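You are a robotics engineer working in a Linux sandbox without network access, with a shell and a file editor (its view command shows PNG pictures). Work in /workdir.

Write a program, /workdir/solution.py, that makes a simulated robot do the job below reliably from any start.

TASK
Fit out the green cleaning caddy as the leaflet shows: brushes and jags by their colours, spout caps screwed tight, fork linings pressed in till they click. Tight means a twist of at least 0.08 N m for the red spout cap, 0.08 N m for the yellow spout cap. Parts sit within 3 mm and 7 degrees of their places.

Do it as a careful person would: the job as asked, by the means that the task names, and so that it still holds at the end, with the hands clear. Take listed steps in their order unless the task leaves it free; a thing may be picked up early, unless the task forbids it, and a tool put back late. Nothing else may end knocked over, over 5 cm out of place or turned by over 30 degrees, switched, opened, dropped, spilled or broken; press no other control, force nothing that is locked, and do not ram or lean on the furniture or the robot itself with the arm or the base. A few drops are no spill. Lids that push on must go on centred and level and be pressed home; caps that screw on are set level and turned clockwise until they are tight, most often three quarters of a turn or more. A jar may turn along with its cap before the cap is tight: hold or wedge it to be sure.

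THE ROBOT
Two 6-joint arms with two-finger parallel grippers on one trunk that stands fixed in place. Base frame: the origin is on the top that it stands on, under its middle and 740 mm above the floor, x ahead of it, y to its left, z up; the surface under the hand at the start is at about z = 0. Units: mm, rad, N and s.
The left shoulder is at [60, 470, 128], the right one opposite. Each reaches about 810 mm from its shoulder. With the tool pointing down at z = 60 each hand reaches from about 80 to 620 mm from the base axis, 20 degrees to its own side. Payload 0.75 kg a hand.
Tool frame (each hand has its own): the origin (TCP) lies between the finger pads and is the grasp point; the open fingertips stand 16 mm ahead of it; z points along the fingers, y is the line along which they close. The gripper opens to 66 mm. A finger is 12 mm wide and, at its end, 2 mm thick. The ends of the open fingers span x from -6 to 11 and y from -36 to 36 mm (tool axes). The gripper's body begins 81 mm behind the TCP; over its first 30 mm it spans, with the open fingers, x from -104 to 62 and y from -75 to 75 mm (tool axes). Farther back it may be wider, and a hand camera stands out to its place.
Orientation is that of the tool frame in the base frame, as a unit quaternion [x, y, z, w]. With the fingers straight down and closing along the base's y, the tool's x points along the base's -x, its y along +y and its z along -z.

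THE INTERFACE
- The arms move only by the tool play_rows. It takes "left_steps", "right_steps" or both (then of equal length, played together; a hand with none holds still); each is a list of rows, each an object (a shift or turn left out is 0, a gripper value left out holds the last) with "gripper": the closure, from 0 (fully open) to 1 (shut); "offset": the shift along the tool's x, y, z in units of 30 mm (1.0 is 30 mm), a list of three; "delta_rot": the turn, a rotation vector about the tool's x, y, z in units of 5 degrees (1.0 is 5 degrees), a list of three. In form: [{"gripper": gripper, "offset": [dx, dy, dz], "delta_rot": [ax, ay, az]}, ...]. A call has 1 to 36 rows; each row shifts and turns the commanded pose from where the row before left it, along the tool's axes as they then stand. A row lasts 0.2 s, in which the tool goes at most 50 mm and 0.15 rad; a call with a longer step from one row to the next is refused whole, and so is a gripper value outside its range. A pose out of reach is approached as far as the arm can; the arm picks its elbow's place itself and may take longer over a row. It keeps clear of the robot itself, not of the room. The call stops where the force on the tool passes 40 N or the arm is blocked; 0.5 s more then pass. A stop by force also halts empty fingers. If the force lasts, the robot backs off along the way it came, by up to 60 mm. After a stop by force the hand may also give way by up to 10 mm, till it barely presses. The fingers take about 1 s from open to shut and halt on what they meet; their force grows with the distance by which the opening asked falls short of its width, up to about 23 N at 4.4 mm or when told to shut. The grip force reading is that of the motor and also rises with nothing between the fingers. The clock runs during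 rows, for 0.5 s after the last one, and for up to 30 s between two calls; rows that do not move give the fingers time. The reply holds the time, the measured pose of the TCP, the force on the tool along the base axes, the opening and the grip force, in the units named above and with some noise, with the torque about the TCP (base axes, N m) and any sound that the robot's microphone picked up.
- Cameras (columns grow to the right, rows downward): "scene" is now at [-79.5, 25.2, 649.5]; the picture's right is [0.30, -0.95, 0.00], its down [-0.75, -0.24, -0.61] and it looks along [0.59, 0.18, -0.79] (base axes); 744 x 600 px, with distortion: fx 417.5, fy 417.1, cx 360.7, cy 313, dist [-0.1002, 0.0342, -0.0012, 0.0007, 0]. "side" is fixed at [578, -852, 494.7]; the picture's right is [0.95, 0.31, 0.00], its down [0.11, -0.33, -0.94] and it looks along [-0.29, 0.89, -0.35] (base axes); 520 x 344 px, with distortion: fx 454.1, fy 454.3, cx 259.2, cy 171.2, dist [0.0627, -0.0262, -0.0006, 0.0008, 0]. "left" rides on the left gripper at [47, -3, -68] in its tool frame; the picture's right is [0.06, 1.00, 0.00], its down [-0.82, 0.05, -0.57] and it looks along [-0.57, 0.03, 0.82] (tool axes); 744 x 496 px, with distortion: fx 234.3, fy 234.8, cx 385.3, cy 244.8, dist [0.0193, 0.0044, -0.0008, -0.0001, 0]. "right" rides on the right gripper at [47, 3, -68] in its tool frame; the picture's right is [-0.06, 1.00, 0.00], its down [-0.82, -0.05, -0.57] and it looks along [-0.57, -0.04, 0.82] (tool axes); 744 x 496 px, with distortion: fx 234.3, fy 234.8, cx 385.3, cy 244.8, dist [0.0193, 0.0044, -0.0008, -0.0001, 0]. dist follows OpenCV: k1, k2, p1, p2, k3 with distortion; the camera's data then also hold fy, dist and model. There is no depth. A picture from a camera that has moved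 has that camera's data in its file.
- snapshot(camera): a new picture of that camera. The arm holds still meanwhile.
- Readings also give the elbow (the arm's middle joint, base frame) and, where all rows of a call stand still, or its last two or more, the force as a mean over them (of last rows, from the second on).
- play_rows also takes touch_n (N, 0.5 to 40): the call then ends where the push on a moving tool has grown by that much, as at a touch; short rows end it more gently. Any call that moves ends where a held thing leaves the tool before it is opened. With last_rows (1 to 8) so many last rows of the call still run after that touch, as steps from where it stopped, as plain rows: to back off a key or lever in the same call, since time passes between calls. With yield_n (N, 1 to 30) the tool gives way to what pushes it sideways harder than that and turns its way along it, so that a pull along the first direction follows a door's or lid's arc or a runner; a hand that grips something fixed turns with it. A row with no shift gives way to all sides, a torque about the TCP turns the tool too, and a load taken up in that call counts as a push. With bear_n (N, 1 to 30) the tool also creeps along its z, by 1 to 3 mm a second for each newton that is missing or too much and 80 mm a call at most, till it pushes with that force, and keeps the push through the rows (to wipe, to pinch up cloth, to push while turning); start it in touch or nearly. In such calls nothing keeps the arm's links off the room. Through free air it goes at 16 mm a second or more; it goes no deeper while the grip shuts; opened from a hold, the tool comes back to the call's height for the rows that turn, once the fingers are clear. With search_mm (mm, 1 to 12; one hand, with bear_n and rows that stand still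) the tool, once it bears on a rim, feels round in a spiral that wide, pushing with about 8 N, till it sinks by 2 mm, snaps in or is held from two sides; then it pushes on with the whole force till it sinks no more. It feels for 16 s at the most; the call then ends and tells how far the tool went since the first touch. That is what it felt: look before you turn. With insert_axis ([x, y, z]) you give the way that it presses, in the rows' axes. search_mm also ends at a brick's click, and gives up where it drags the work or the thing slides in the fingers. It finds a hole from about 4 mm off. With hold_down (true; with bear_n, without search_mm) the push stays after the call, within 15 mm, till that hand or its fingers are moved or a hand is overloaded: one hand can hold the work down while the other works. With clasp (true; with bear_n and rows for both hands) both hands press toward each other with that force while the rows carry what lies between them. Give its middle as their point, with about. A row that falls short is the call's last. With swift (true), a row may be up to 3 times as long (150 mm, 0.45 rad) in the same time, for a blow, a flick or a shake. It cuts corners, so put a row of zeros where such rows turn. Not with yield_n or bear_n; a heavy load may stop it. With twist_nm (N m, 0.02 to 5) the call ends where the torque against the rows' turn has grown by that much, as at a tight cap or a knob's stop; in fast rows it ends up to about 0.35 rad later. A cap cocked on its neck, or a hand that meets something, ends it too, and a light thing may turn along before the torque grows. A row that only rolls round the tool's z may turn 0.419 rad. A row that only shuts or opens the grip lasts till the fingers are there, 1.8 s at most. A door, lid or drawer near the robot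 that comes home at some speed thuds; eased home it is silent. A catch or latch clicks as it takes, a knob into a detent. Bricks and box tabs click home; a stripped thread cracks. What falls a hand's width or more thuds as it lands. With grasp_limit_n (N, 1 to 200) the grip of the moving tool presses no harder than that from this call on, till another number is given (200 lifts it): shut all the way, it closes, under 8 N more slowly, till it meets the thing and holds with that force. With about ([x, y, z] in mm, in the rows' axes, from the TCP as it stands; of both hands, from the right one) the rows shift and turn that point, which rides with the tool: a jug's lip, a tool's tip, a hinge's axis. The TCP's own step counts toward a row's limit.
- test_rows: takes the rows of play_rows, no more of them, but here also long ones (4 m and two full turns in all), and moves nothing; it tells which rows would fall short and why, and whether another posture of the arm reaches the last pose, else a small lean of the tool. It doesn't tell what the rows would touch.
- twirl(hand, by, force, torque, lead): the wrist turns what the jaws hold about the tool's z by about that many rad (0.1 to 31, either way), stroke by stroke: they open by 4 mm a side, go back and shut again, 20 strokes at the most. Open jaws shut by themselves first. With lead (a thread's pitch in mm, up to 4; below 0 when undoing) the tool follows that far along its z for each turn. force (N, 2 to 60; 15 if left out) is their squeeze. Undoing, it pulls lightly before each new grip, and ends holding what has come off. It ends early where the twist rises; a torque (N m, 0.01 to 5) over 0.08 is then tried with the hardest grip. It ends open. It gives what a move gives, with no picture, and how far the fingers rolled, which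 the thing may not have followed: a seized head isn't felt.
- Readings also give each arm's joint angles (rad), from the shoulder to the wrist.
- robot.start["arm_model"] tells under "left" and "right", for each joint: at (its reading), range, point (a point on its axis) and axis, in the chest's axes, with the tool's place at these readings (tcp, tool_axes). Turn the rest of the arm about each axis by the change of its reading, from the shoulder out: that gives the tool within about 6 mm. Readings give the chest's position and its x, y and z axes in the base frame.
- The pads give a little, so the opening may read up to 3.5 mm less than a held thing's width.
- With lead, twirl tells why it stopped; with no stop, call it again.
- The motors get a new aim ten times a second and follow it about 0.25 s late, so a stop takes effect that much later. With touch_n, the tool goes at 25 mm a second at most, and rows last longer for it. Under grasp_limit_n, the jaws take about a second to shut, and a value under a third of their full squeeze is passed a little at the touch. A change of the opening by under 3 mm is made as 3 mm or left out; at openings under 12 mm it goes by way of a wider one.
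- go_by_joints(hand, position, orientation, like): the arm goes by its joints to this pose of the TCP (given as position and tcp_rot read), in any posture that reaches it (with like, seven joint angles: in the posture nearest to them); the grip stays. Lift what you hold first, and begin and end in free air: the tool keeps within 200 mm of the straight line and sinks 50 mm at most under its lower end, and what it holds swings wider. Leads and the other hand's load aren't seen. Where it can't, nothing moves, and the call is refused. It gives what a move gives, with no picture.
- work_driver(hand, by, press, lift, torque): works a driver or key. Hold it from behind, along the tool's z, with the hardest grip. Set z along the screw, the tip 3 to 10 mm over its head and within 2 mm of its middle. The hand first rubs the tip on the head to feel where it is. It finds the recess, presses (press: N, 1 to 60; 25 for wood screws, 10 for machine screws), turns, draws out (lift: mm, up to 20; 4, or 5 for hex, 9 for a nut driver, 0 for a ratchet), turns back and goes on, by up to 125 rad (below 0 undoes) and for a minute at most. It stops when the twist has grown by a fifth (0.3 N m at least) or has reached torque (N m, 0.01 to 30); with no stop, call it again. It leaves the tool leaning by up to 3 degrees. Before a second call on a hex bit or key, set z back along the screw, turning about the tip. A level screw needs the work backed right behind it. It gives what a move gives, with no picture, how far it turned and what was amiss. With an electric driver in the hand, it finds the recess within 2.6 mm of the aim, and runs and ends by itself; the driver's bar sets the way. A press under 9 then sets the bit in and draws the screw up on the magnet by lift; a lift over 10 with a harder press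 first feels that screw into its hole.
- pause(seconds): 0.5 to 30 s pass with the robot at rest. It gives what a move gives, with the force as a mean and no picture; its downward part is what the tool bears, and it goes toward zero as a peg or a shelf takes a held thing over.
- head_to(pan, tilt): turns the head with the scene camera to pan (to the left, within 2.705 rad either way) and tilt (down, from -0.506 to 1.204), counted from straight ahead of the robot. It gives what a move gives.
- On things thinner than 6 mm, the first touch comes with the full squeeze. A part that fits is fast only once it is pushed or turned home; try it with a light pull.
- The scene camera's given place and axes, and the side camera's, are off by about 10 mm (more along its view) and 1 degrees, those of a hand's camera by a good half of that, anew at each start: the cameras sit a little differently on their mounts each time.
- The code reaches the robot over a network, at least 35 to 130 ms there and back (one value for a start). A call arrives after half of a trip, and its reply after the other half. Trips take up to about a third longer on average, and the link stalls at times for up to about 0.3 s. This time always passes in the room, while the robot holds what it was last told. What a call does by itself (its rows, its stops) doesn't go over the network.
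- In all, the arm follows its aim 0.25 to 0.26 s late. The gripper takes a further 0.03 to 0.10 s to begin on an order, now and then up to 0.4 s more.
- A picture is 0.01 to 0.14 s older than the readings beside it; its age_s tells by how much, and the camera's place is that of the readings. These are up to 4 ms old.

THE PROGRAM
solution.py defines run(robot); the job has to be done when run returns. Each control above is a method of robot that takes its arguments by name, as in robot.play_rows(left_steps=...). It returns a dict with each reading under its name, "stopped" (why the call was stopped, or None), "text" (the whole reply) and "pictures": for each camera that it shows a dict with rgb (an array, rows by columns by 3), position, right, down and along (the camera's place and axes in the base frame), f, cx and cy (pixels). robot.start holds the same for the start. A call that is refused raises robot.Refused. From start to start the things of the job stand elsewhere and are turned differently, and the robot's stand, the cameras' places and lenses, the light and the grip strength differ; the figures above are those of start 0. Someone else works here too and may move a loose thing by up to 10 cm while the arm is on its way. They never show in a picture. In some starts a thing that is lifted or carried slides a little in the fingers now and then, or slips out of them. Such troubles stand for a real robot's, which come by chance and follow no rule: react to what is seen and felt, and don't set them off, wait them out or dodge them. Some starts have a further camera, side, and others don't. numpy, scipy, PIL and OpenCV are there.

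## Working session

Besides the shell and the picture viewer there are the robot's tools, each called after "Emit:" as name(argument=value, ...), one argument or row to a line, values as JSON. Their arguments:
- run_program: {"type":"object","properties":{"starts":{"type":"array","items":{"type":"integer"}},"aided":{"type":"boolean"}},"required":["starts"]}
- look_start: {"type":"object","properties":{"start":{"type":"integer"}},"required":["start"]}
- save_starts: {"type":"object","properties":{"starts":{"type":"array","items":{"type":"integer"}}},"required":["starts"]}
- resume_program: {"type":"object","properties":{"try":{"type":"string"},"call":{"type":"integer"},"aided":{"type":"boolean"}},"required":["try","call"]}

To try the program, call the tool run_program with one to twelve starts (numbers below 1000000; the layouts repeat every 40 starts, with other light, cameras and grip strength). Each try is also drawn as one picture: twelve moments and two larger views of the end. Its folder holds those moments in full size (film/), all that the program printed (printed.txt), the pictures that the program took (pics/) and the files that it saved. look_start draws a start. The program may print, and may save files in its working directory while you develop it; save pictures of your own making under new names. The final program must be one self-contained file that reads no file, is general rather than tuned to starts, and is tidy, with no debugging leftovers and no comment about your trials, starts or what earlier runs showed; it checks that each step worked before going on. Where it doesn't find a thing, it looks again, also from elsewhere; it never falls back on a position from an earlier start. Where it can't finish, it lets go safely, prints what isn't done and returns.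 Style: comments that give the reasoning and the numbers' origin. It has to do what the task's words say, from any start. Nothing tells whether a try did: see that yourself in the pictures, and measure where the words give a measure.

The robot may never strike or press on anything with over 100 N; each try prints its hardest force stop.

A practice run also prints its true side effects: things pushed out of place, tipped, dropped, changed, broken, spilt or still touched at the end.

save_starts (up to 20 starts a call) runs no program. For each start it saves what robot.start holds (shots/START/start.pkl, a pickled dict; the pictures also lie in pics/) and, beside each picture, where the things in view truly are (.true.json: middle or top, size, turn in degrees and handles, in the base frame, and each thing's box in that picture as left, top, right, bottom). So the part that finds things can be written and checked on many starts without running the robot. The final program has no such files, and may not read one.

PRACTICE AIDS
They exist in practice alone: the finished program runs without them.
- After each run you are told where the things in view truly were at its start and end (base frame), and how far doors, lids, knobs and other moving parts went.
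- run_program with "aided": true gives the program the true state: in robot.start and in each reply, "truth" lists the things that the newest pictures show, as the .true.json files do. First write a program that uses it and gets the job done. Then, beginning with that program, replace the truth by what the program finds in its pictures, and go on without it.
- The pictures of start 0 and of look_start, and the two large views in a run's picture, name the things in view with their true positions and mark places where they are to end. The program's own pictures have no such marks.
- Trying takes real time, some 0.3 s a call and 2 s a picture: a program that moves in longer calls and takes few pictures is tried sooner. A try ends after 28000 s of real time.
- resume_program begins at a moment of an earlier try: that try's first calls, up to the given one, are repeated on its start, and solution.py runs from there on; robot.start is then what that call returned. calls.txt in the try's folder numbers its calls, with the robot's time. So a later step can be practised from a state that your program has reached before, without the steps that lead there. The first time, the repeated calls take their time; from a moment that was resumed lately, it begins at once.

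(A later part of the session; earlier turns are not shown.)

```bash
cd /workdir; cat src/30_pictures.py; cat dev/core.py dev/mont.py dev/viz.py dev/xl.py
```

```text
# ======================================================================================
# Pictures, and fitting a solid's edges to them
# ======================================================================================

class View:
    """An undistorted picture with its camera's pose (x right, y down, z along the view)."""

    def __init__(self, picture):
        rgb = np.asarray(picture["rgb"])[..., :3]
        self.f, self.centre = float(picture["f"]), np.array([picture["cx"], picture["cy"]], float)
        lens = np.array([[self.f, 0, self.centre[0]], [0, picture.get("fy", self.f), self.centre[1]], [0, 0, 1]])
        ideal = np.array([[self.f, 0, self.centre[0]], [0, self.f, self.centre[1]], [0, 0, 1]])
        self.size = np.array(rgb.shape[1::-1])
        xs, ys = cv2.initUndistortRectifyMap(lens, np.asarray(picture.get("dist", np.zeros(5)), float), None,
                                             ideal, tuple(self.size), cv2.CV_32FC1)
        self.rgb = cv2.remap(rgb, xs, ys, cv2.INTER_CUBIC, borderMode=cv2.BORDER_REPLICATE)
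        self.valid = (np.minimum(xs, ys) > 3) & (xs < self.size[0] - 4) & (ys < self.size[1] - 4)
        axes = np.array([picture["right"], picture["down"], picture["along"]], float).T
        self.camera = shift(*picture["position"])
        self.camera[:3, :3] = Rotation.from_matrix(axes).as_matrix()
        self.blockers = []  # (solid, pose in the camera's frame) of what rides with the camera

    def pixels(self, local):
        """Pixels of points given in the camera's frame."""
        return self.centre + self.f * local[..., :2] / np.maximum(local[..., 2:], 1.0)

    def project(self, points):
        return self.pixels(apply(inv(self.camera), points))

    def rays(self, uv):
        uv = np.asarray(uv, float)
        local = np.concatenate([(uv - self.centre) / self.f, np.ones(uv.shape[:-1] + (1,))], -1)
        return unit(local @ self.camera[:3, :3].T)

    def on_level(self, uv, z):
        """Where the rays through these pixels meet the level z."""
        rays = self.rays(uv)
        return self.camera[:3, 3] + rays * (z - self.camera[2, 3]) / np.minimum(rays[..., 2:], -1e-3)

    def shows(self, points, others=(), margin=1.0):
        """Which points lie in the picture with nothing known in front of them."""
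        local = apply(inv(self.camera), points)
        u, v = np.round(np.clip(self.pixels(local), 0, self.size - 1)).astype(int).T
        shown = (local[:, 2] > 15) & self.valid[v, u]
        for solid, pose in [(s, self.camera @ T) for s, T in self.blockers] + list(others):
            if shown.any():
                back = inv(pose)
                shown[shown] = ~solid.hides(apply(back, self.camera[:3, 3]), apply(back, points[shown]), margin)
        return shown

    def sample(self, uv, image=None):
        """The picture's values at a two-dimensional array of pixels."""
        uv = uv.astype(np.float32)
        return cv2.remap(self.rgb if image is None else image, uv[..., 0], uv[..., 1], cv2.INTER_LINEAR,
                         borderMode=cv2.BORDER_REPLICATE).astype(np.float32)

    def edge_distance(self):
        """For each of 8 directions, every pixel's distance to the nearest edge running that way."""
        smooth = cv2.GaussianBlur(self.rgb.astype(np.float32), (0, 0), 0.8)
        dx, dy = (cv2.Sobel(smooth, cv2.CV_32F, *d, scale=0.25) for d in ((1, 0), (0, 1)))
        xx, yy, xy = (dx * dx).sum(2), (dy * dy).sum(2), (dx * dy).sum(2)
        normal = 0.5 * np.arctan2(2 * xy, xx - yy)
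        contrast = 1000 * np.sqrt(xx + yy) / (smooth.mean(2) + 40)
        thin = cv2.Canny(*((contrast * f(normal)).astype(np.int16) for f in (np.cos, np.sin)), 50, 80, L2gradient=True)
        thin = (thin > 0) & self.valid
        index = normal * 8 / np.pi
        maps = [cv2.distanceTransform((~(thin & (np.abs((index - k + 4) % 8 - 4) < 1))).view(np.uint8), cv2.DIST_L2, 3)
                for k in range(8)]
        return np.minimum(np.array(maps) * 8, 255).astype(np.uint8)  # in eighths of a pixel

    def on_edges(self, uv, across, blur):
        """How well samples (the last axis) lie on edges of their own direction, from 0 to 1."""
        index = np.round(np.arctan2(across[:, 1], across[:, 0]) * 8 / np.pi).astype(int) % 8
        u, v = (np.clip(uv[..., k] + 0.5, 0, self.size[k] - 1).astype(int) for k in (0, 1))
        return np.exp(-0.5 * (np.arange(256) / 8 / blur) ** 2).astype(np.float32)[self.edge_distance[index, v, u]]


class Outline:
    """The edge samples of a solid that a view should show, and the edges found across them."""

    def __init__(self, view, solid, pose, others=(), limit=400):
        self.view = view
        shown = solid.seen_from(apply(inv(pose), view.camera[:3, 3]))
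        shown = shown[view.shows(apply(pose, solid.points[shown]), others)]
        ends = [view.project(apply(pose, solid.points[shown] + s * solid.tangents[shown] * solid.lengths[shown, None]))
                for s in (-0.5, 0.5)]
        # Samples are thinned to an even pitch in the picture, 3 px at the closest.
        run = np.cumsum(np.minimum(np.linalg.norm(ends[1] - ends[0], axis=1), 8.0))
        pitch = max(3.0, run[-1] / limit) if len(run) else 1.0
        keep = np.diff(np.floor(run / pitch), prepend=0) > 0
        self.index = shown[keep]
        self.points = solid.points[self.index]
        self.uv = (ends[0] + ends[1])[keep] / 2
        self.along = unit((ends[1] - ends[0])[keep])
        self.across = self.along[:, ::-1] * (1, -1)

    def scan(self, reach):
        """Contrast across each sample, pixel by pixel out to reach, relative to the brightness."""
        self.offsets = np.arange(-reach, reach + 1.0)
        line = self.uv[:, None] + self.across[:, None] * np.arange(-reach - 1, reach + 2.0)[:, None]
        colours = np.mean([self.view.sample(line + s * self.along[:, None]) for s in (-1.5, -0.5, 0.5, 1.5)], 0)
        self.slope = np.linalg.norm(colours[:, 2:] - colours[:, :-2], axis=2)
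        self.contrast = self.slope / (colours[:, 1:-1].mean(2) + 40)

    def peaks(self):
        """The edges along each scan: their offsets to a fraction of a pixel, and their weights."""
        left, middle, right = self.slope[:, :-2], self.slope[:, 1:-1], self.slope[:, 2:]
        is_peak = (middle > left) & (middle >= right)
        fraction = (right - left) / np.maximum(2 * (2 * middle - left - right), 1e-6)
        return self.offsets[1:-1] + np.where(is_peak, fraction, 0), is_peak * edge_weight(self.contrast[:, 1:-1])

    def best_shift(self, reach):
        """The shift in the picture that puts most samples on an edge."""
        self.scan(int(reach * 1.42) + 1)
        grid = np.array(list(itertools.product(range(-reach, reach + 1), repeat=2)))
        columns = np.round(grid @ self.across.T - self.offsets[0]).astype(int)
        support = edge_weight(self.contrast)[np.arange(len(self.uv)), columns].mean(1)
        return grid[np.argmax(support * (1 - 0.1 * (grid ** 2).sum(1) / reach ** 2))]

    def misses(self, pose):
        """How far each sample lies across its scan when the solid has this pose."""
        return ((self.view.project(apply(pose, self.points)) - self.uv) * self.across).sum(1)


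def edge_weight(contrast):
    """Grain reaches a contrast of about 0.04; from 0.3 on an edge is beyond doubt."""
    return np.sqrt(np.clip((contrast - 0.04) / 0.26, 0, 1))


class Fit:
    """The pose place(x) of a solid that best explains the edges in some views.

    `sights` pairs each view with the solid as it is to be seen there, `spread` is the expected
    size of each parameter, and `search` is how many pixels the first guess may be off.
    """

    EDGE_NOISE = 0.5  # px; more than the scatter of one sample, since neighbours err together

    def __init__(self, sights, place, spread, others=(), search=0, reaches=(6, 4, 3), limit=400):
        self.place, self.spread = place, np.asarray(spread, float)
        self.x = np.zeros(len(self.spread))
        self.information = np.zeros((len(self.x), len(self.x)))
        self.support, self.count = 0.0, 0
        for reach in ([-search] if search else []) + list(reaches):
            self.outlines = [Outline(view, solid, place(self.x), others, limit) for view, solid in sights]
            self.outlines = [outline for outline in self.outlines if len(outline.uv) >= 6]
            if not self.outlines:
                self.support, self.count = 0.0, 0
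                break
            if reach < 0:
                wanted = np.concatenate([o.across @ o.best_shift(search) for o in self.outlines])
                self._solve(wanted[:, None], np.ones((len(wanted), 1)), [np.inf] * 2, 0.05)
                continue
            for outline in self.outlines:
                outline.scan(reach + 1)
            offsets, weights = map(np.vstack, zip(*(outline.peaks() for outline in self.outlines)))
            self._solve(offsets, weights, np.geomspace(reach * 0.7, max(0.6, reach * 0.2), 4), 1.0)
        self.pose = place(self.x)

    def _misses(self, x):
        pose = self.place(x)
        return np.concatenate([outline.misses(pose) for outline in self.outlines])

    def _solve(self, offsets, weights, scales, trust):
        """Gauss-Newton steps; each sample follows the likeliest edge within a shrinking scale."""
        now = self._misses(self.x)
        slopes = np.array([(self._misses(self.x + d) - now) / d.sum() for d in np.diag(self.spread * 0.01)]).T
        rows, prior = np.arange(len(now)), np.diag(self.spread ** -2.0)
        for scale in scales:
            likely = weights * np.exp(-0.5 * ((offsets - now[:, None]) / scale) ** 2)
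            choice = likely.argmax(1)
            weight = likely[rows, choice] * trust / self.EDGE_NOISE ** 2
            self.information = slopes.T @ (slopes * weight[:, None])
            pull = slopes.T @ (weight * (offsets[rows, choice] - now)) - prior @ self.x
            self.x = self.x + np.linalg.solve(self.information + prior, pull)
            now = self._misses(self.x)
        self.hits = (weights * (np.abs(offsets - now[:, None]) < 1.0)).max(1)
        self.support, self.count = self.hits.mean(), len(now)
"""Loads the source modules into one namespace."""
import os
os.environ.setdefault('OPENBLAS_NUM_THREADS','1')
import glob as _g
for _f in sorted(_g.glob('/workdir/src/*.py')):
    exec(compile(open(_f).read(),_f,'exec'))
np.set_printoptions(precision=2,suppress=True,linewidth=170)
import cv2,numpy as np,pickle,sys
def load(run): return pickle.load(open(f'/workdir/runs/{run}/log.pkl','rb'))
def mont(ims,n,out,labels=None):
    H=max(i.shape[0] for i in ims);W=max(i.shape[1] for i in ims)
    o=[]
    for k,i in enumerate(ims):
        c=np.zeros((H,W,3),np.uint8);c[:i.shape[0],:i.shape[1]]=i
        if labels is not None: cv2.putText(c,str(labels[k]),(3,16),0,.55,(255,255,0),2)
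        o.append(c)
    while len(o)%n: o.append(o[0]*0)
    cv2.imwrite('/workdir/pics/'+out+'.png',np.vstack([np.hstack(o[i:i+n]) for i in range(0,len(o),n)])[...,::-1])
def gam(im,g=.7): return (255*(im/255.)**g).astype(np.uint8)
from core import *
from mont import *
def draw(view,fit=None,outlines=(),f=2,crop=None,g=.6,pad=25):
    """overlay of sample points; green where an edge was found"""
    pts=[];k=0
    if fit is not None:
        for o in fit.outlines:
            if o.view is view: pts+=[(p,h) for p,h in zip(view.project(apply(fit.pose,o.points)),fit.hits[k:k+len(o.uv)])]
            k+=len(o.uv)
    for o in outlines: pts+=[(p,-1) for p in o.uv]
    x0,y0,x1,y1=0,0,*view.size
    if crop=='auto' and pts:
        P=np.array([p for p,h in pts]);c=(P.min(0)+P.max(0))/2;r=(P.max(0)-P.min(0)).max()/2+pad
        crop=(c[0]-r,c[1]-r,c[0]+r,c[1]+r)
    if crop is not None and crop!='auto': x0,y0,x1,y1=crop
    if f>30: f=f/(x1-x0)
    M=np.array([[f,0,-x0*f],[0,f,-y0*f]],float)
    im=cv2.warpAffine(gam(view.rgb,g),M,(int(round((x1-x0)*f)),int(round((y1-y0)*f))),flags=cv2.INTER_CUBIC)
    for p,h in pts:
        c=(0,255,255) if h<0 else (0,255,0) if h>.2 else (255,0,0)
        cv2.circle(im,tuple(np.round((p-(x0,y0))*f*16).astype(int)),14,c,-1,cv2.LINE_AA,4)
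    return im
import numpy as np, time, pickle, os
from scipy.spatial.transform import Rotation as Rot
np.set_printoptions(precision=2, suppress=True, linewidth=160)
DOWN=np.diag([-1.,1,-1])
def rz(d): return Rot.from_euler('z',d,degrees=True).as_matrix()
def ry(d): return Rot.from_euler('y',d,degrees=True).as_matrix()
def rx(d): return Rot.from_euler('x',d,degrees=True).as_matrix()
class X:
    def __init__(s,robot):
        s.r=robot; s.last=robot.start; s.log=[]
        s.cmd={h:s.pose(h) for h in('left','right')}
    def pose(s,h):
        return np.array(s.last[h+'_position'],float),Rot.from_quat(s.last[h+'_tcp_rot']).as_matrix()
    def rows(s,h,p,R,step=40,ang=0.13,n=None,base=None):
        p0,R0=base or s.cmd[h]
        rv=Rot.from_matrix(R0.T@R).as_rotvec()
        n=n or max(1,int(np.ceil(max(np.linalg.norm(p-p0)/step,np.linalg.norm(rv)/ang))))
        out=[]
        for i in range(n):
            Ri=R0@Rot.from_rotvec(rv*i/n).as_matrix()
            out.append(dict(offset=list(Ri.T@(p-p0)/n/30),delta_rot=list(np.degrees(rv)/n/5)))
        return out
    def go(s,h,p,R=None,grip=None,still=0,v=True,**kw):
        p=np.array(p,float); R=s.cmd[h][1] if R is None else R
        rk={k:kw.pop(k) for k in('step','ang','n') if k in kw}
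        rows=s.rows(h,p,R,**rk)+[{} for _ in range(still)]
        if grip is not None: rows[0]['gripper']=grip
        t=time.time()
        s.last=s.r.play_rows(**{h+'_steps':rows},**kw)
        s.cmd[h]=(p,R)
        q,Q=s.pose(h)
        if v: print(h,'go',p,'err',q-p,np.degrees(Rot.from_matrix(Q@R.T).as_rotvec()),'F',s.last[h+'_contact_force'],'w',s.last[h+'_grip_width'],s.last['stopped'],'t',s.last['t'],'real %.1f'%(time.time()-t),list(s.last['pictures']))
        return s.last
    def snap(s,c):
        t=time.time()
        r=s.r.snapshot(camera=c)
        print('snap',c,'real %.1f'%(time.time()-t))
        s.log.append((c,r['pictures'][c],{k:v for k,v in s.last.items() if k not in('pictures',)},{k:v for k,v in r.items() if k not in('pictures',)}))
        return r
    def save(s): pickle.dump(s.log,open('log.pkl','wb'))

LIM=np.array([[-3.054,3.054],[-1.815,1.221],[0.035,3.106],[-3.054,3.054],[-1.832,2.199],[-3.054,3.054]])
SH={'left':np.array([60,470,128.]),'right':np.array([60,-470,128.])}
def Rz(a): c,s=np.cos(a),np.sin(a); return np.array([[c,-s,0],[s,c,0],[0,0,1.]])
def Ry(a): c,s=np.cos(a),np.sin(a); return np.array([[c,0,s],[0,1.,0],[-s,0,c]])
def qstd(h,q):
    q=np.array(q,float)[[0,1,3,4,5,6]]
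    if h=='left': q[[0,3,5]]*=-1
    return q
def fk(h,q):
    R=Rz(q[0])@Ry(q[1]); p=SH[h]+R@[59.55,0,300]
    R=R@Ry(q[2]); p=p+R@[0,0,300.]
    R=R@Rz(q[3])@Ry(q[4])@Rz(q[5])
    return p+R@[0,0,199.8],R
def ik(h,p,R):
    w=p-R[:,2]*199.8-SH[h]
    q1=np.arctan2(w[1],w[0]); r=np.hypot(w[0],w[1]); d=np.hypot(r,w[2]); L1=np.hypot(59.55,300); o=np.arctan2(59.55,300)
    c=(d*d-L1*L1-9e4)/(2*L1*300)
    if abs(c)>1: return None
    e=np.arccos(c); q2=np.arctan2(r,w[2])-np.arctan2(300*np.sin(e),L1+300*c)-o; q3=e+o
    M=(Rz(q1)@Ry(q2+q3)).T@R
    q=np.array([q1,q2,q3,np.arctan2(M[1,2],M[0,2]),np.arccos(M[2,2]),np.arctan2(M[2,1],-M[2,0])])
    return q if np.all(q>LIM[:,0]+.05) and np.all(q<LIM[:,1]-.05) and e>0.25 else None
```

```bash
cd /workdir; cat dev/caddy.py dev/kin0.py dev/bundle.py dev/fing3.py dev/fingers.py; cat solution.py
```

```text
from bundle import *
from fingers import nominal
import fing3,xl
ft=pickle.load(open('fing.pkl','rb'))
def mount(s,h): return inv(ft[1][ft[2].index((s,h))])@nominal(h)
def finger_block(w):
    P=[]
    for s in(1,-1):
        P.append(Piece((np.array([(9,0,17),(-2,0,17),(9,2.5,17),(-2,2.5,17),(22,25,-45),(26,5,-45),(-24,5,-45),(-22,25,-45)])+[0,w/2,0])*[1,s,1]))
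        P.append(Piece((np.array(list(itertools.product((-26,30),(5,32),(-40,-66))))+[0,w/2,0])*[1,s,1]))
    return Solid(P,spacing=50)
th=dict(bx=-32,by=75,bw=57.01,bl=106,tx=-36,ty=-28,tr=25.5,ox=-30,oy=-102,ow=35.01,sx=38,sy=-40,sw=45.01,hx=42,hy=105,hr=4.4,px=42,py=45,pr=2.6,ph=62.4,kx=0,ky=162,kw=16.8,kl=70.7,ez=62.1,W=75.1,Wf=75.1,Wy=178,ey=145.2,rz=49,deck=42,c=2,c2=.8,Wr=74.7,Wrf=74.7)
def make(t,key=None):
    D=t['deck']
    P=[box((-72,72),(-150,150),(12,D))]+[box((-t['Wf'],t['W']),(s*t['ey'],s*t['Wy']),(12,t['ez']),bevel=t['c']) for s in(1,-1)]+[box((w,w-np.sign(w)*4),(-150,150),(12,t['rz']),bevel=t['c2']) for w in(t['Wr'],-t['Wrf'])]
    P.append(lathe([(t['pr'],D),(t['pr'],t['ph'])],at=(t['px'],t['py']),sides=12))
    M=[rectangle((t['bx'],t['by']),(t['bw'],t['bl']),D),rectangle((t['ox'],t['oy']),(t['ow'],)*2,D),rectangle((t['sx'],t['sy']),(t['sw'],)*2,D),ring(t['tr'],D,(t['tx'],t['ty']),48),ring(t['hr'],D,(t['hx'],t['hy']),16)]
    M+=[rectangle((t['kx'],s*t['ky']),(t['kl'],t['kw']),t['ez']) for s in(1,-1)]
    return Solid(P,[Mark(m,EZ) for m in M],rounded=True)
def coarse(v,s,pose):
    o=Outline(v,s,pose,limit=200);P=apply(inv(v.camera)@pose,o.points)
    g=np.array(list(itertools.product(np.arange(-9,9.1,1)*DEG,repeat=3)))
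    uv=v.pixels(np.einsum('nij,kj->nki',Rotation.from_rotvec(g).as_matrix(),P))
    sc=v.on_edges(uv,o.across,4).mean(1)
    return v.camera@turn(g[sc.argmax()])@inv(v.camera)@pose,sc.max()
def views(run,s,hands=('left',)):
    for k,l in enumerate(load(run)):
        h=l[0]
        if h not in hands: continue
        v=View(l[1]);tool=v.camera@inv(nominal(h));v.tool=tool;v.mount=mount(s,h);v.camera=tool@v.mount
        v.blockers=[(finger_block(l[2][h+'_grip_width']),inv(v.mount))];v.k=k;v.r=l[2];v.h=h;v.s=s
        yield v
if __name__=='__main__':
  S=make(th);obs=[];poses=[]
  for s,sh in((0,0),(4,0),(8,50)):
    for v in views(f'005_start{s}',s):
        if v.k in(0,)+tuple(range(18-6*(s==8),30-6*(s==8))):
            fs=[]
            for d in((0,0,0),(8,0,0),(-8,0,0),(0,8,0),(0,-8,0),(0,0,8),(0,0,-8)):
                p0=shift(*d)@shift(330,170+sh,0);p,sc=coarse(v,S,p0)
                fs.append(Fit([(v,S)],lambda x:p@step(x),[8,8,8,.04,.04,.04],reaches=(12,10,8,6,4)))
                if fs[-1].support>.85: break
            f=max(fs,key=lambda f:f.support)
            0 and print(s,v.k,'%.2f %.2f'%(sc,f.support),f.count,end=' | ')
            obs.append((v,len(poses),0,()));poses.append(f.pose)
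  t,P,sup=bundle(make,th,{'*':1,'deck':.001,'by':.001,'oy':.001,'bx':.001},obs,poses,[5,5,5,.03,.03,.03],reaches=(8,6,6,4,4,3))
  print(sup)
  pickle.dump((t,P,[(o[0].s,o[0].k,o[0].tool,o[0].mount,o[0].r) for o in obs],sup),open('caddy.pkl','wb'))
  mont([draw(obs[i][0],Fit([(obs[i][0],make(t))],lambda x:P[i],[1],reaches=(3,)),f=1) for i in (0,1,5,13,18,22)],2,'a')
from viz import *
import xl
from scipy.optimize import least_squares
t,P,O,sup=pickle.load(open('caddy.pkl','rb'))
def FK(q):
    p,R=xl.fk('left',q);T=shift(*p);T[:3,:3]=R;return T
D=[]
for p,(s,k,tool,m,r),su in zip(P,O,sup):
    if su>.88:
        pp,R=tool[:3,3],tool[:3,:3]; q=xl.ik('left',pp,R)
        D.append(((0,4,8).index(s),k,q,inv(p)@tool,50*(s==8)))
def res(x):
    r=[]
    for i,k,q,T,sh in D:
        r.append(difference(shift(330+x[18],170+sh+x[19],x[20])@T@step(x[21:27]),FK(q+x[6*i:6*i+6]))*[1,1,1,200,200,200])
    return np.ravel(r)
x=least_squares(lambda x:np.r_[res(x),x[21:24]*.3,x[24:27]*50],np.zeros(27));print(np.degrees(x.x[:18]).reshape(3,6),x.x[18:24],np.degrees(x.x[24:]))
for d,r in zip(D,res(x.x).reshape(-1,6)): print(d[0],d[1],d[2],r*[1,1,1,.286,.286,.286])
from viz import *
from scipy.spatial import cKDTree
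def bundle(make,th,sig,obs,poses,psig,reaches=(5,4,3,3),verbose=True):
    """obs: (view, group, key, others); make(th,key)->Solid; poses[group]: pose in the view's world"""
    names=list(th); t0=np.array([th[n] for n in names],float); t=t0.copy(); ts=np.array([sig.get(n,sig.get('*',3)) for n in names])
    G=len(poses); X=np.zeros((G,6)); nt=len(t); N=nt+6*G
    pr=np.r_[ts,np.array(psig if np.ndim(psig)>1 else [psig]*G).ravel()]**-2.
    for reach in reaches:
        S={}
        for key in set(o[2] for o in obs):
            s=make(dict(zip(names,t)),key); D=[]
            for i in range(nt):
                tt=t.copy();tt[i]+=.002
                p=make(dict(zip(names,tt)),key).points
                d,j=cKDTree(p).query(s.points); D.append(np.where(d[:,None]<.02,(p[j]-s.points)/.002,0))
            S[key]=s,np.array(D).reshape(nt,-1,3)
        rows=[]
        for view,g,key,others in obs:
            s,D=S[key]; P=poses[g]@step(X[g]); o=Outline(view,s,P,others)
            if len(o.uv)<6: continue
            o.scan(reach+1); off,w=o.peaks(); m0=o.misses(P); J=np.zeros((len(m0),nt+6))
            for i in range(nt): J[:,i]=(((view.project(apply(P,o.points+.01*D[i][o.index]))-o.uv)*o.across).sum(1)-m0)/.01
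            for i in range(6):
                d=np.zeros(6);d[i]=1e-2 if i<3 else 1e-4
                J[:,nt+i]=(o.misses(poses[g]@step(X[g]+d))-m0)/d[i]
            rows.append((g,J,m0,off,w))
        dx=np.zeros(N)
        for sc in np.geomspace(reach*.7,max(.6,reach*.2),4):
            H=np.diag(pr); b=-pr*(np.r_[t-t0,X.ravel()]+dx); rs=[];sup=[]
            for g,J,m0,off,w in rows:
                ix=np.r_[:nt,nt+6*g:nt+6*g+6]; now=m0+J@dx[ix]
                l=w*np.exp(-.5*((off-now[:,None])/sc)**2); c=l.argmax(1); r=np.arange(len(c)); W=l[r,c]*4; e=off[r,c]-now
                H[np.ix_(ix,ix)]+=J.T@(J*W[:,None]); b[ix]+=J.T@(W*e); rs.append(e[W>.5]); sup.append(np.mean(W>.8))
            dx+=np.linalg.solve(H,b)
        t+=dx[:nt]; X+=dx[nt:].reshape(G,6)
    sd=np.sqrt(np.diag(np.linalg.inv(H)))
    if verbose:
        print('rms %.2f'%np.sqrt(np.mean(np.concatenate(rs)**2)),'support',np.percentile(sup,[0,25,50,100]))
        print(' '.join(f'{n}={v:.2f}({s:.2f})' for n,v,s in zip(names,t,sd)))
    return dict(zip(names,t)),[p@step(x) for p,x in zip(poses,X)],np.array(sup)
from bundle import *
from fingers import nominal
th=dict(ax=8.04,ay=0,az=16.1,bx=-2.1,by=0,bz=16.1,fx=-20.4,fy=4.5,gx=14.8,gy=12.5,hx=8.2,hy=1,dx=10.84,dy=4.89,cx=2.84,cy=1.54,ex=-7.15,ey=17.5,kx=-1.,ky=10.5)
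def lines(t):
    L=lambda a,b,u,v:(np.array(a)+(np.subtract(b,a))*u,np.array(a)+(np.subtract(b,a))*v)
    A=(t['ax'],t['ay'],t['az']);B=(t['bx'],t['by'],t['bz'])
    return [L((t['gx'],t['gy'],-15),(t['hx'],t['hy'],16),-.45,.93),L(A,B,.15,.85),L(B,(t['fx'],t['fy'],-40),.05,1.1),
       L((t['ex'],t['ey'],-30),(t['kx'],t['ky'],-5),-.2,.2),L((t['cx'],t['cy'],-5),(t['dx'],t['dy'],-43.7),.65,.93)]
def make(t,w):
    M=[]
    for s in(1,-1):
        for a,b in lines(t): M.append(Mark((np.array([a,b][::s])+[0,w/2,0])*[1,s,1],(.57,0,-.82)))
    return Solid([box((0,1),(0,1),(-300,-299))],M,1.)
def coarse(v,s):
    o=Outline(v,s,np.eye(4),limit=80)
    g=np.log(cv2.GaussianBlur(v.rgb.astype(np.float32).mean(2),(0,0),1.5)+10)
    P=apply(inv(v.camera),o.points);best=np.zeros(3)
    for sp,n in(((2,2,3),8),((.7,.7,1),3)):
        grid=best+np.array(list(itertools.product(range(-n,n+1),repeat=3)))*sp
        uv=v.pixels(P-grid[:,None])
        sc=np.clip(v.sample(uv+4*o.across,g)-v.sample(uv-4*o.across,g),-.7,.7).mean(1)
        best=grid[sc.argmin()]
    return v.camera@shift(*best),sc.min(),sc.max()
if __name__=='__main__':
  obs=[];poses=[];tag=[]
  for s in range(40):
    d=pickle.load(open(f'../shots/{s}/start.pkl','rb'))
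    for h in('left','right'):
        v=View(d['pictures'][h]);v.camera=nominal(h);C,a,b=coarse(v,make(th,66))
        g=len(poses);poses.append(v.camera@inv(C));obs.append((v,g,66,()));tag.append((s,h))
        if s in(0,4,8):
            for l in load(f'005_start{s}')[2:8]:
                if l[0]==h: v=View(l[1]);v.camera=nominal(h);obs.append((v,g,l[2][h+'_grip_width'],()))
  t,P,sup=bundle(make,th,{'*':.5,'ay':.2,'az':.2},obs,poses,[3,3,3,.02,.02,.02],reaches=(8,6,4,3))
  M=np.array([unstep(inv(nominal(h))@inv(p)@nominal(h)) for p,(s,h) in zip(P,tag)])*[1,1,1,57.3,57.3,57.3]
  print(M.mean(0),M.std(0),M[::2].mean(0),M[1::2].mean(0),np.abs(M).max(0));print(np.sort(sup)[:10])
  pickle.dump((t,P,tag),open('fing.pkl','wb'))
  mont([draw(o[0],outlines=[Outline(o[0],make(t,o[2]),P[o[1]])],f=1,crop=(0,150,744,496)) for o in [obs[i] for i in (0,2,3,4)+tuple(np.argsort(sup)[:4])]],2,'a')
from viz import *
from scipy.optimize import least_squares
def nominal(h):
    s=1 if h=='left' else -1
    T=shift(47,-3.8*s,-68.4);A=np.array([[.061*s,.998,0],[-.817,.05*s,-.574],[-.573,.035*s,.819]]).T
    T[:3,:3]=Rotation.from_matrix(A).as_matrix();return T
if __name__=='__main__':
  clicks=[(0,66,[(303,193),(306,213),(225,395),(165,232),(249,253),(200,286),(200,310)],[(454,203),(450,222),(505,400),(565,250),(503,268),(537,302),(540,323)]),
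  (1,66,[(292,209),(299,229),(210,460),(110,289),(237,278),(143,352),(160,378)],[(468,198),(464,222),(565,465),(680,255),(549,288),(627,337),(620,372)]),
  (2,66,[(296,204),(299,225),(195,470),(60,274),(217,292),(142,349),(150,370)],[(469,212),(464,234),(545,470),(690,303),(536,300),(608,367),(597,385)]),
  (3,66,[(319,203),(324,223),(255,450),(150,262),(264,277),(218,320),(215,347)],[(484,193),(481,215),(595,445),(690,238),(548,251),(633,304),(620,338)]),
  (0,33.1,[(341,196),(342,216)],[(416,199),(415,220)]),(2,33.1,[(338,205),(339,227)],[(428,210),(425,231)])]
  def res(x):
    near,far=x[0:3],x[3:6];e2=np.r_[x[6:8],-40];e3=np.r_[x[8:10],-25];D=x[10:13];E=x[13:16];r=[]
    for c,w,l,rr in clicks:
        C=inv(nominal(['left','right'][c%2])@step(x[16+6*c:22+6*c]))
        for s,pts in((-1,l),(1,rr)):
            u=np.array(pts,float)-(385.3,244.8)
            P=apply(C,(np.array([near,far,e2,e3,D,E])+[0,w/2,0])*[1,s,1]);p=P[:,:2]/P[:,2:]*234.3
            r+=list((p[:2]-u[:2]).ravel())
            if len(u)>2:
              r+=list((p[4]-u[5]).ravel())+list((p[5]-u[6]).ravel()*.2)
              for a,b,q in((p[1],p[2],u[2]),(p[0],p[3],u[3])):
                t=unit(b-a);r.append(t[0]*(q-a)[1]-t[1]*(q-a)[0])
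    return np.r_[r,x[16:]/np.tile([4,4,10,.015,.015,.015],4),near[2]-16,far[2]-16,(near[0]+far[0])/2-2.5]
  x=least_squares(res,np.r_[8,1,16,-4,0,16,-25,2,25,10,15,10,-25,-10,10,-25,np.zeros(24)]);print(x.x[:16]);print(x.x[16:].reshape(4,6)*[1,1,1,57,57,57]);print(x.fun)
import sys,os
sys.path.insert(0,'/workdir/dev')
from xl import *
def run(robot):
    x=X(robot); T={}
    for t in robot.start['truth']: T.setdefault(t['name'],[]).append(np.array(t['centre']))
    sh=T['red bore brush'][0][1]-162
    print('shift',sh)
    t0=time.time()
    def view(h,p,R,up=230,**k):
        p=np.array(p,float)
        if ik(h,p,R) is None: print('skip',p); return
        x.go(h,p,R,still=2,**k); x.snap(h)
    def around(h,c,z,yaws,d):
        x.go(h,list(x.cmd[h][0][:2])+[215],v=False)
        x.go(h,[c[0],c[1],215],DOWN,v=False)
        for y in yaws:
            view(h,np.r_[c[:2],z]-rz(y)@[d,0,0],rz(y)@DOWN)
        x.go(h,list(x.cmd[h][0][:2])+[215],DOWN,v=False)
    x.go('right',[300,-400,250],DOWN)
    x.go('left',[330,250+sh,240],DOWN)
    for g in (0,.25,.5,.75,1.,0):
        x.last=robot.play_rows(left_steps=[dict(gripper=g)]+[{}]*6,right_steps=[dict(gripper=g)]+[{}]*6)
        print(g,x.last['left_grip_width'],x.last['right_grip_width'],x.last['left_grasp_force'])
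        x.snap('left'); x.snap('right')
    if sh==0:
        for xx,y,z,pit in [(520,290,175,-25),(520,200,175,-25),(520,110,175,-25),(495,290,135,-25),(495,200,135,-25),(495,110,135,-25)]:
            view('left',[xx,y+sh,z],ry(pit)@DOWN)
    x.go('left',[330,250+sh,200],DOWN)
    for p,yaw,pit,rol in [((330,300,110),0,0,0),((330,200,110),0,0,0),((330,100,110),0,0,0),((330,100,90),-60,0,0),((330,180,90),-90,0,0),((330,260,90),-120,0,0),((290,260,90),60,0,0),((290,160,90),90,0,0),((290,160,90),0,-30,0),((290,260,90),0,0,25),((330,260,170),0,20,0),((330,160,170),-30,0,-25),((410,300,125),0,0,0),((410,190,125),0,0,0),((410,80,125),0,0,0)]:
        view('left',np.array(p)+[0,sh,0],rz(yaw)@ry(pit)@rx(rol)@DOWN)
    around('left',T['three colour tip block'][0],95,(0,70),30)
    for c in T['orange fork lining']:
        if c[0]<400: around('left',c,85,(0,70),30)
    around('left',T['caddy fork'][0]+[0,35,0],190,(0,70,-70),40)
    x.go('left',[300,450,250],DOWN)
    for n,z in(('square solvent bottle',135),('square oil bottle',135),('patch tin',110),('brass rod guide',110),('wooden rod handle',160)):
        c=T[n][0]
        if c[0]<500: around('right',c,z,(20,80),40)
    around('right',np.array([330,-80+sh,0]),135,(0,45,90),0)
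    print('real',time.time()-t0,time.time())
    x.save()
```

```bash
cd /workdir; cat /tmp/all.py; cat /tmp/all.txt | head -120; ls pics start0/pics
```

```text
import json,glob,pickle,collections
D=collections.defaultdict(list)
for s in range(40):
    seen={}
    for f in glob.glob(f'shots/{s}/pics/*.true.json'):
        j=json.load(open(f))
        for k in j:
            if k not in('time_s','things'): print(s,k,j[k])
        for t in j['things']:
            seen[(t['name'],tuple(t['centre']))]=t
    for k,t in seen.items():
        D[k[0]].append((s,t))
for n,l in D.items():
    print('==',n,len(l))
    for s,t in l:
        print('  ',s,{k:v for k,v in t.items() if k not in('name','box')})
== caddy fork 80
   0 {[445, 425, 85], [16, 84, 140], 'yaw': -90, 'tilt': 0, [15, 155]}
   0 {[445, 495, 85], [16, 84, 140], 'yaw': -90, 'tilt': 0, [15, 155]}
   1 {[445, 425, 85], [16, 84, 140], 'yaw': -90, 'tilt': 0, [15, 155]}
   1 {[445, 495, 85], [16, 84, 140], 'yaw': -90, 'tilt': 0, [15, 155]}
   2 {[445, 425, 85], [16, 84, 140], 'yaw': -90, 'tilt': 0, [15, 155]}
   2 {[445, 495, 85], [16, 84, 140], 'yaw': -90, 'tilt': 0, [15, 155]}
   3 {[445, 475, 85], [16, 84, 140], 'yaw': -90, 'tilt': 0, [15, 155]}
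   3 {[445, 545, 85], [16, 84, 140], 'yaw': -90, 'tilt': 0, [15, 155]}
   4 {[445, 425, 85], [16, 84, 140], 'yaw': -90, 'tilt': 0, [15, 155]}
   4 {[445, 495, 85], [16, 84, 140], 'yaw': -90, 'tilt': 0, [15, 155]}
   5 {[445, 425, 85], [16, 84, 140], 'yaw': -90, 'tilt': 0, [15, 155]}
   5 {[445, 495, 85], [16, 84, 140], 'yaw': -90, 'tilt': 0, [15, 155]}
   6 {[445, 425, 85], [16, 84, 140], 'yaw': -90, 'tilt': 0, [15, 155]}
   6 {[445, 495, 85], [16, 84, 140], 'yaw': -90, 'tilt': 0, [15, 155]}
   7 {[445, 425, 85], [16, 84, 140], 'yaw': -90, 'tilt': 0, [15, 155]}
   7 {[445, 495, 85], [16, 84, 140], 'yaw': -90, 'tilt': 0, [15, 155]}
   8 {[445, 475, 85], [16, 84, 140], 'yaw': -90, 'tilt': 0, [15, 155]}
   8 {[445, 545, 85], [16, 84, 140], 'yaw': -90, 'tilt': 0, [15, 155]}
   9 {[445, 425, 85], [16, 84, 140], 'yaw': -90, 'tilt': 0, [15, 155]}
   9 {[445, 495, 85], [16, 84, 140], 'yaw': -90, 'tilt': 0, [15, 155]}
   10 {[445, 425, 85], [16, 84, 140], 'yaw': -90, 'tilt': 0, [15, 155]}
   10 {[445, 495, 85], [16, 84, 140], 'yaw': -90, 'tilt': 0, [15, 155]}
   11 {[445, 425, 85], [16, 84, 140], 'yaw': -90, 'tilt': 0, [15, 155]}
   11 {[445, 495, 85], [16, 84, 140], 'yaw': -90, 'tilt': 0, [15, 155]}
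   12 {[445, 475, 85], [16, 84, 140], 'yaw': -90, 'tilt': 0, [15, 155]}
   12 {[445, 545, 85], [16, 84, 140], 'yaw': -90, 'tilt': 0, [15, 155]}
   13 {[445, 375, 85], [16, 84, 140], 'yaw': -90, 'tilt': 0, [15, 155]}
   13 {[445, 445, 85], [16, 84, 140], 'yaw': -90, 'tilt': 0, [15, 155]}
   14 {[445, 525, 85], [16, 84, 140], 'yaw': -90, 'tilt': 0, [15, 155]}
   14 {[445, 595, 85], [16, 84, 140], 'yaw': -90, 'tilt': 0, [15, 155]}
   15 {[445, 425, 85], [16, 84, 140], 'yaw': -90, 'tilt': 0, [15, 155]}
   15 {[445, 495, 85], [16, 84, 140], 'yaw': -90, 'tilt': 0, [15, 155]}
   16 {[445, 425, 85], [16, 84, 140], 'yaw': -90, 'tilt': 0, [15, 155]}
   16 {[445, 495, 85], [16, 84, 140], 'yaw': -90, 'tilt': 0, [15, 155]}
   17 {[445, 425, 85], [16, 84, 140], 'yaw': -90, 'tilt': 0, [15, 155]}
   17 {[445, 495, 85], [16, 84, 140], 'yaw': -90, 'tilt': 0, [15, 155]}
   18 {[445, 375, 85], [16, 84, 140], 'yaw': -90, 'tilt': 0, [15, 155]}
   18 {[445, 445, 85], [16, 84, 140], 'yaw': -90, 'tilt': 0, [15, 155]}
   19 {[445, 425, 85], [16, 84, 140], 'yaw': -90, 'tilt': 0, [15, 155]}
   19 {[445, 495, 85], [16, 84, 140], 'yaw': -90, 'tilt': 0, [15, 155]}
   20 {[445, 525, 85], [16, 84, 140], 'yaw': -90, 'tilt': 0, [15, 155]}
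   20 {[445, 595, 85], [16, 84, 140], 'yaw': -90, 'tilt': 0, [15, 155]}
   21 {[445, 475, 85], [16, 84, 140], 'yaw': -90, 'tilt': 0, [15, 155]}
   21 {[445, 545, 85], [16, 84, 140], 'yaw': -90, 'tilt': 0, [15, 155]}
   22 {[445, 375, 85], [16, 84, 140], 'yaw': -90, 'tilt': 0, [15, 155]}
   22 {[445, 445, 85], [16, 84, 140], 'yaw': -90, 'tilt': 0, [15, 155]}
   23 {[445, 425, 85], [16, 84, 140], 'yaw': -90, 'tilt': 0, [15, 155]}
   23 {[445, 495, 85], [16, 84, 140], 'yaw': -90, 'tilt': 0, [15, 155]}
   24 {[445, 425, 85], [16, 84, 140], 'yaw': -90, 'tilt': 0, [15, 155]}
   24 {[445, 495, 85], [16, 84, 140], 'yaw': -90, 'tilt': 0, [15, 155]}
   25 {[445, 525, 85], [16, 84, 140], 'yaw': -90, 'tilt': 0, [15, 155]}
   25 {[445, 595, 85], [16, 84, 140], 'yaw': -90, 'tilt': 0, [15, 155]}
   26 {[445, 525, 85], [16, 84, 140], 'yaw': -90, 'tilt': 0, [15, 155]}
   26 {[445, 595, 85], [16, 84, 140], 'yaw': -90, 'tilt': 0, [15, 155]}
   27 {[445, 425, 85], [16, 84, 140], 'yaw': -90, 'tilt': 0, [15, 155]}
   27 {[445, 495, 85], [16, 84, 140], 'yaw': -90, 'tilt': 0, [15, 155]}
   28 {[445, 525, 85], [16, 84, 140], 'yaw': -90, 'tilt': 0, [15, 155]}
   28 {[445, 595, 85], [16, 84, 140], 'yaw': -90, 'tilt': 0, [15, 155]}
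   29 {[445, 525, 85], [16, 84, 140], 'yaw': -90, 'tilt': 0, [15, 155]}
   29 {[445, 595, 85], [16, 84, 140], 'yaw': -90, 'tilt': 0, [15, 155]}
   30 {[445, 425, 85], [16, 84, 140], 'yaw': -90, 'tilt': 0, [15, 155]}
   30 {[445, 495, 85], [16, 84, 140], 'yaw': -90, 'tilt': 0, [15, 155]}
   31 {[445, 425, 85], [16, 84, 140], 'yaw': -90, 'tilt': 0, [15, 155]}
   31 {[445, 495, 85], [16, 84, 140], 'yaw': -90, 'tilt': 0, [15, 155]}
   32 {[445, 425, 85], [16, 84, 140], 'yaw': -90, 'tilt': 0, [15, 155]}
   32 {[445, 495, 85], [16, 84, 140], 'yaw': -90, 'tilt': 0, [15, 155]}
   33 {[445, 525, 85], [16, 84, 140], 'yaw': -90, 'tilt': 0, [15, 155]}
   33 {[445, 595, 85], [16, 84, 140], 'yaw': -90, 'tilt': 0, [15, 155]}
   34 {[445, 525, 85], [16, 84, 140], 'yaw': -90, 'tilt': 0, [15, 155]}
   34 {[445, 595, 85], [16, 84, 140], 'yaw': -90, 'tilt': 0, [15, 155]}
   35 {[445, 425, 85], [16, 84, 140], 'yaw': -90, 'tilt': 0, [15, 155]}
   35 {[445, 495, 85], [16, 84, 140], 'yaw': -90, 'tilt': 0, [15, 155]}
   36 {[445, 375, 85], [16, 84, 140], 'yaw': -90, 'tilt': 0, [15, 155]}
   36 {[445, 445, 85], [16, 84, 140], 'yaw': -90, 'tilt': 0, [15, 155]}
   37 {[445, 425, 85], [16, 84, 140], 'yaw': -90, 'tilt': 0, [15, 155]}
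   37 {[445, 495, 85], [16, 84, 140], 'yaw': -90, 'tilt': 0, [15, 155]}
   38 {[445, 525, 85], [16, 84, 140], 'yaw': -90, 'tilt': 0, [15, 155]}
   38 {[445, 595, 85], [16, 84, 140], 'yaw': -90, 'tilt': 0, [15, 155]}
   39 {[445, 525, 85], [16, 84, 140], 'yaw': -90, 'tilt': 0, [15, 155]}
   39 {[445, 595, 85], [16, 84, 140], 'yaw': -90, 'tilt': 0, [15, 155]}
== three colour tip block 40
   0 {[227, 493, 32], [105, 56, 40], 'yaw': -166, 'tilt': 0, [12, 52]}
   1 {[271, 579, 32], [105, 56, 40], 'yaw': 8, 'tilt': 0, [12, 52]}
   2 {[250, 522, 32], [105, 56, 40], 'yaw': -25, 'tilt': 0, [12, 52]}
   3 {[222, 614, 32], [105, 56, 40], 'yaw': 111, 'tilt': 0, [12, 52]}
   4 {[327, 444, 32], [105, 56, 40], 'yaw': -113, 'tilt': 0, [12, 52]}
   5 {[168, 181, 28], [105, 56, 40], 'yaw': -114, 'tilt': 10, [0, 56]}
   6 {[310, 449, 32], [105, 56, 40], 'yaw': -114, 'tilt': 0, [12, 52]}
   7 {[231, 508, 32], [105, 56, 40], 'yaw': 123, 'tilt': 0, [12, 52]}
   8 {[203, 587, 32], [105, 56, 40], 'yaw': 54, 'tilt': 0, [12, 52]}
   9 {[314, 512, 32], [105, 56, 40], 'yaw': -17, 'tilt': 0, [12, 52]}
   10 {[257, 425, 32], [105, 56, 40], 'yaw': -166, 'tilt': 0, [12, 52]}
   11 {[237, 475, 32], [105, 56, 40], 'yaw': -76, 'tilt': 0, [12, 52]}
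   12 {[312, 501, 32], [105, 56, 40], 'yaw': 79, 'tilt': 0, [12, 52]}
   13 {[334, 430, 32], [105, 56, 40], 'yaw': -110, 'tilt': 0, [12, 52]}
   14 {[217, 594, 32], [105, 56, 40], 'yaw': 35, 'tilt': 0, [12, 52]}
   15 {[323, 499, 32], [105, 56, 40], 'yaw': 29, 'tilt': 0, [12, 52]}
   16 {[277, 468, 32], [105, 56, 40], 'yaw': 77, 'tilt': 0, [12, 52]}
   17 {[328, 466, 32], [105, 56, 40], 'yaw': 102, 'tilt': 0, [12, 52]}
   18 {[316, 386, 32], [105, 56, 40], 'yaw': -163, 'tilt': 0, [12, 52]}
   19 {[253, 518, 32], [105, 56, 40], 'yaw': 83, 'tilt': 0, [12, 52]}
   20 {[209, 595, 32], [105, 56, 40], 'yaw': -173, 'tilt': 0, [12, 52]}
   21 {[239, 616, 32], [105, 56, 40], 'yaw': -37, 'tilt': 0, [12, 52]}
   22 {[319, 420, 32], [105, 56, 40], 'yaw': -43, 'tilt': 0, [12, 52]}
   23 {[217, 537, 32], [105, 56, 40], 'yaw': 147, 'tilt': 0, [12, 52]}
   24 {[233, 525, 32], [105, 56, 40], 'yaw': -58, 'tilt': 0, [12, 52]}
   25 {[203, 635, 32], [105, 56, 40], 'yaw': 116, 'tilt': 0, [12, 52]}
   26 {[229, 636, 32], [105, 56, 40], 'yaw': 158, 'tilt': 0, [12, 52]}
   27 {[167, 229, 27], [105, 56, 40], 'yaw': -101, 'tilt': 11, [0, 54]}
   28 {[170, 597, 28], [105, 56, 40], 'yaw': 123, 'tilt': 10, [0, 57]}
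   29 {[170, 617, 28], [105, 56, 40], 'yaw': 7, 'tilt': 9, [0, 57]}
   30 {[299, 464, 32], [105, 56, 40], 'yaw': 141, 'tilt': 0, [12, 52]}
   31 {[297, 476, 32], [105, 56, 40], 'yaw': -84, 'tilt': 0, [12, 52]}
   32 {[335, 494, 32], [105, 56, 40], 'yaw': 65, 'tilt': 0, [12, 52]}
   33 {[264, 541, 32], [105, 56, 40], 'yaw': -179, 'tilt': 0, [12, 52]}
   34 {[175, 596, 29], [105, 56, 40], 'yaw': -174, 'tilt': 10, [0, 58]}
   35 {[282, 444, 32], [105, 56, 40], 'yaw': 119, 'tilt': 0, [12, 52]}
   36 {[232, 500, 32], [105, 56, 40], 'yaw': -165, 'tilt': 0, [12, 52]}
   37 {[263, 550, 32], [105, 56, 40], 'yaw': -124, 'tilt': 0, [12, 52]}
pics:
a.png
b.png
leaf0.png
m0.png
m6.png

start0/pics:
000_left.json
000_left.png
000_right.json
000_right.png
000_scene.json
000_scene.png
000_side.json
000_side.png
```

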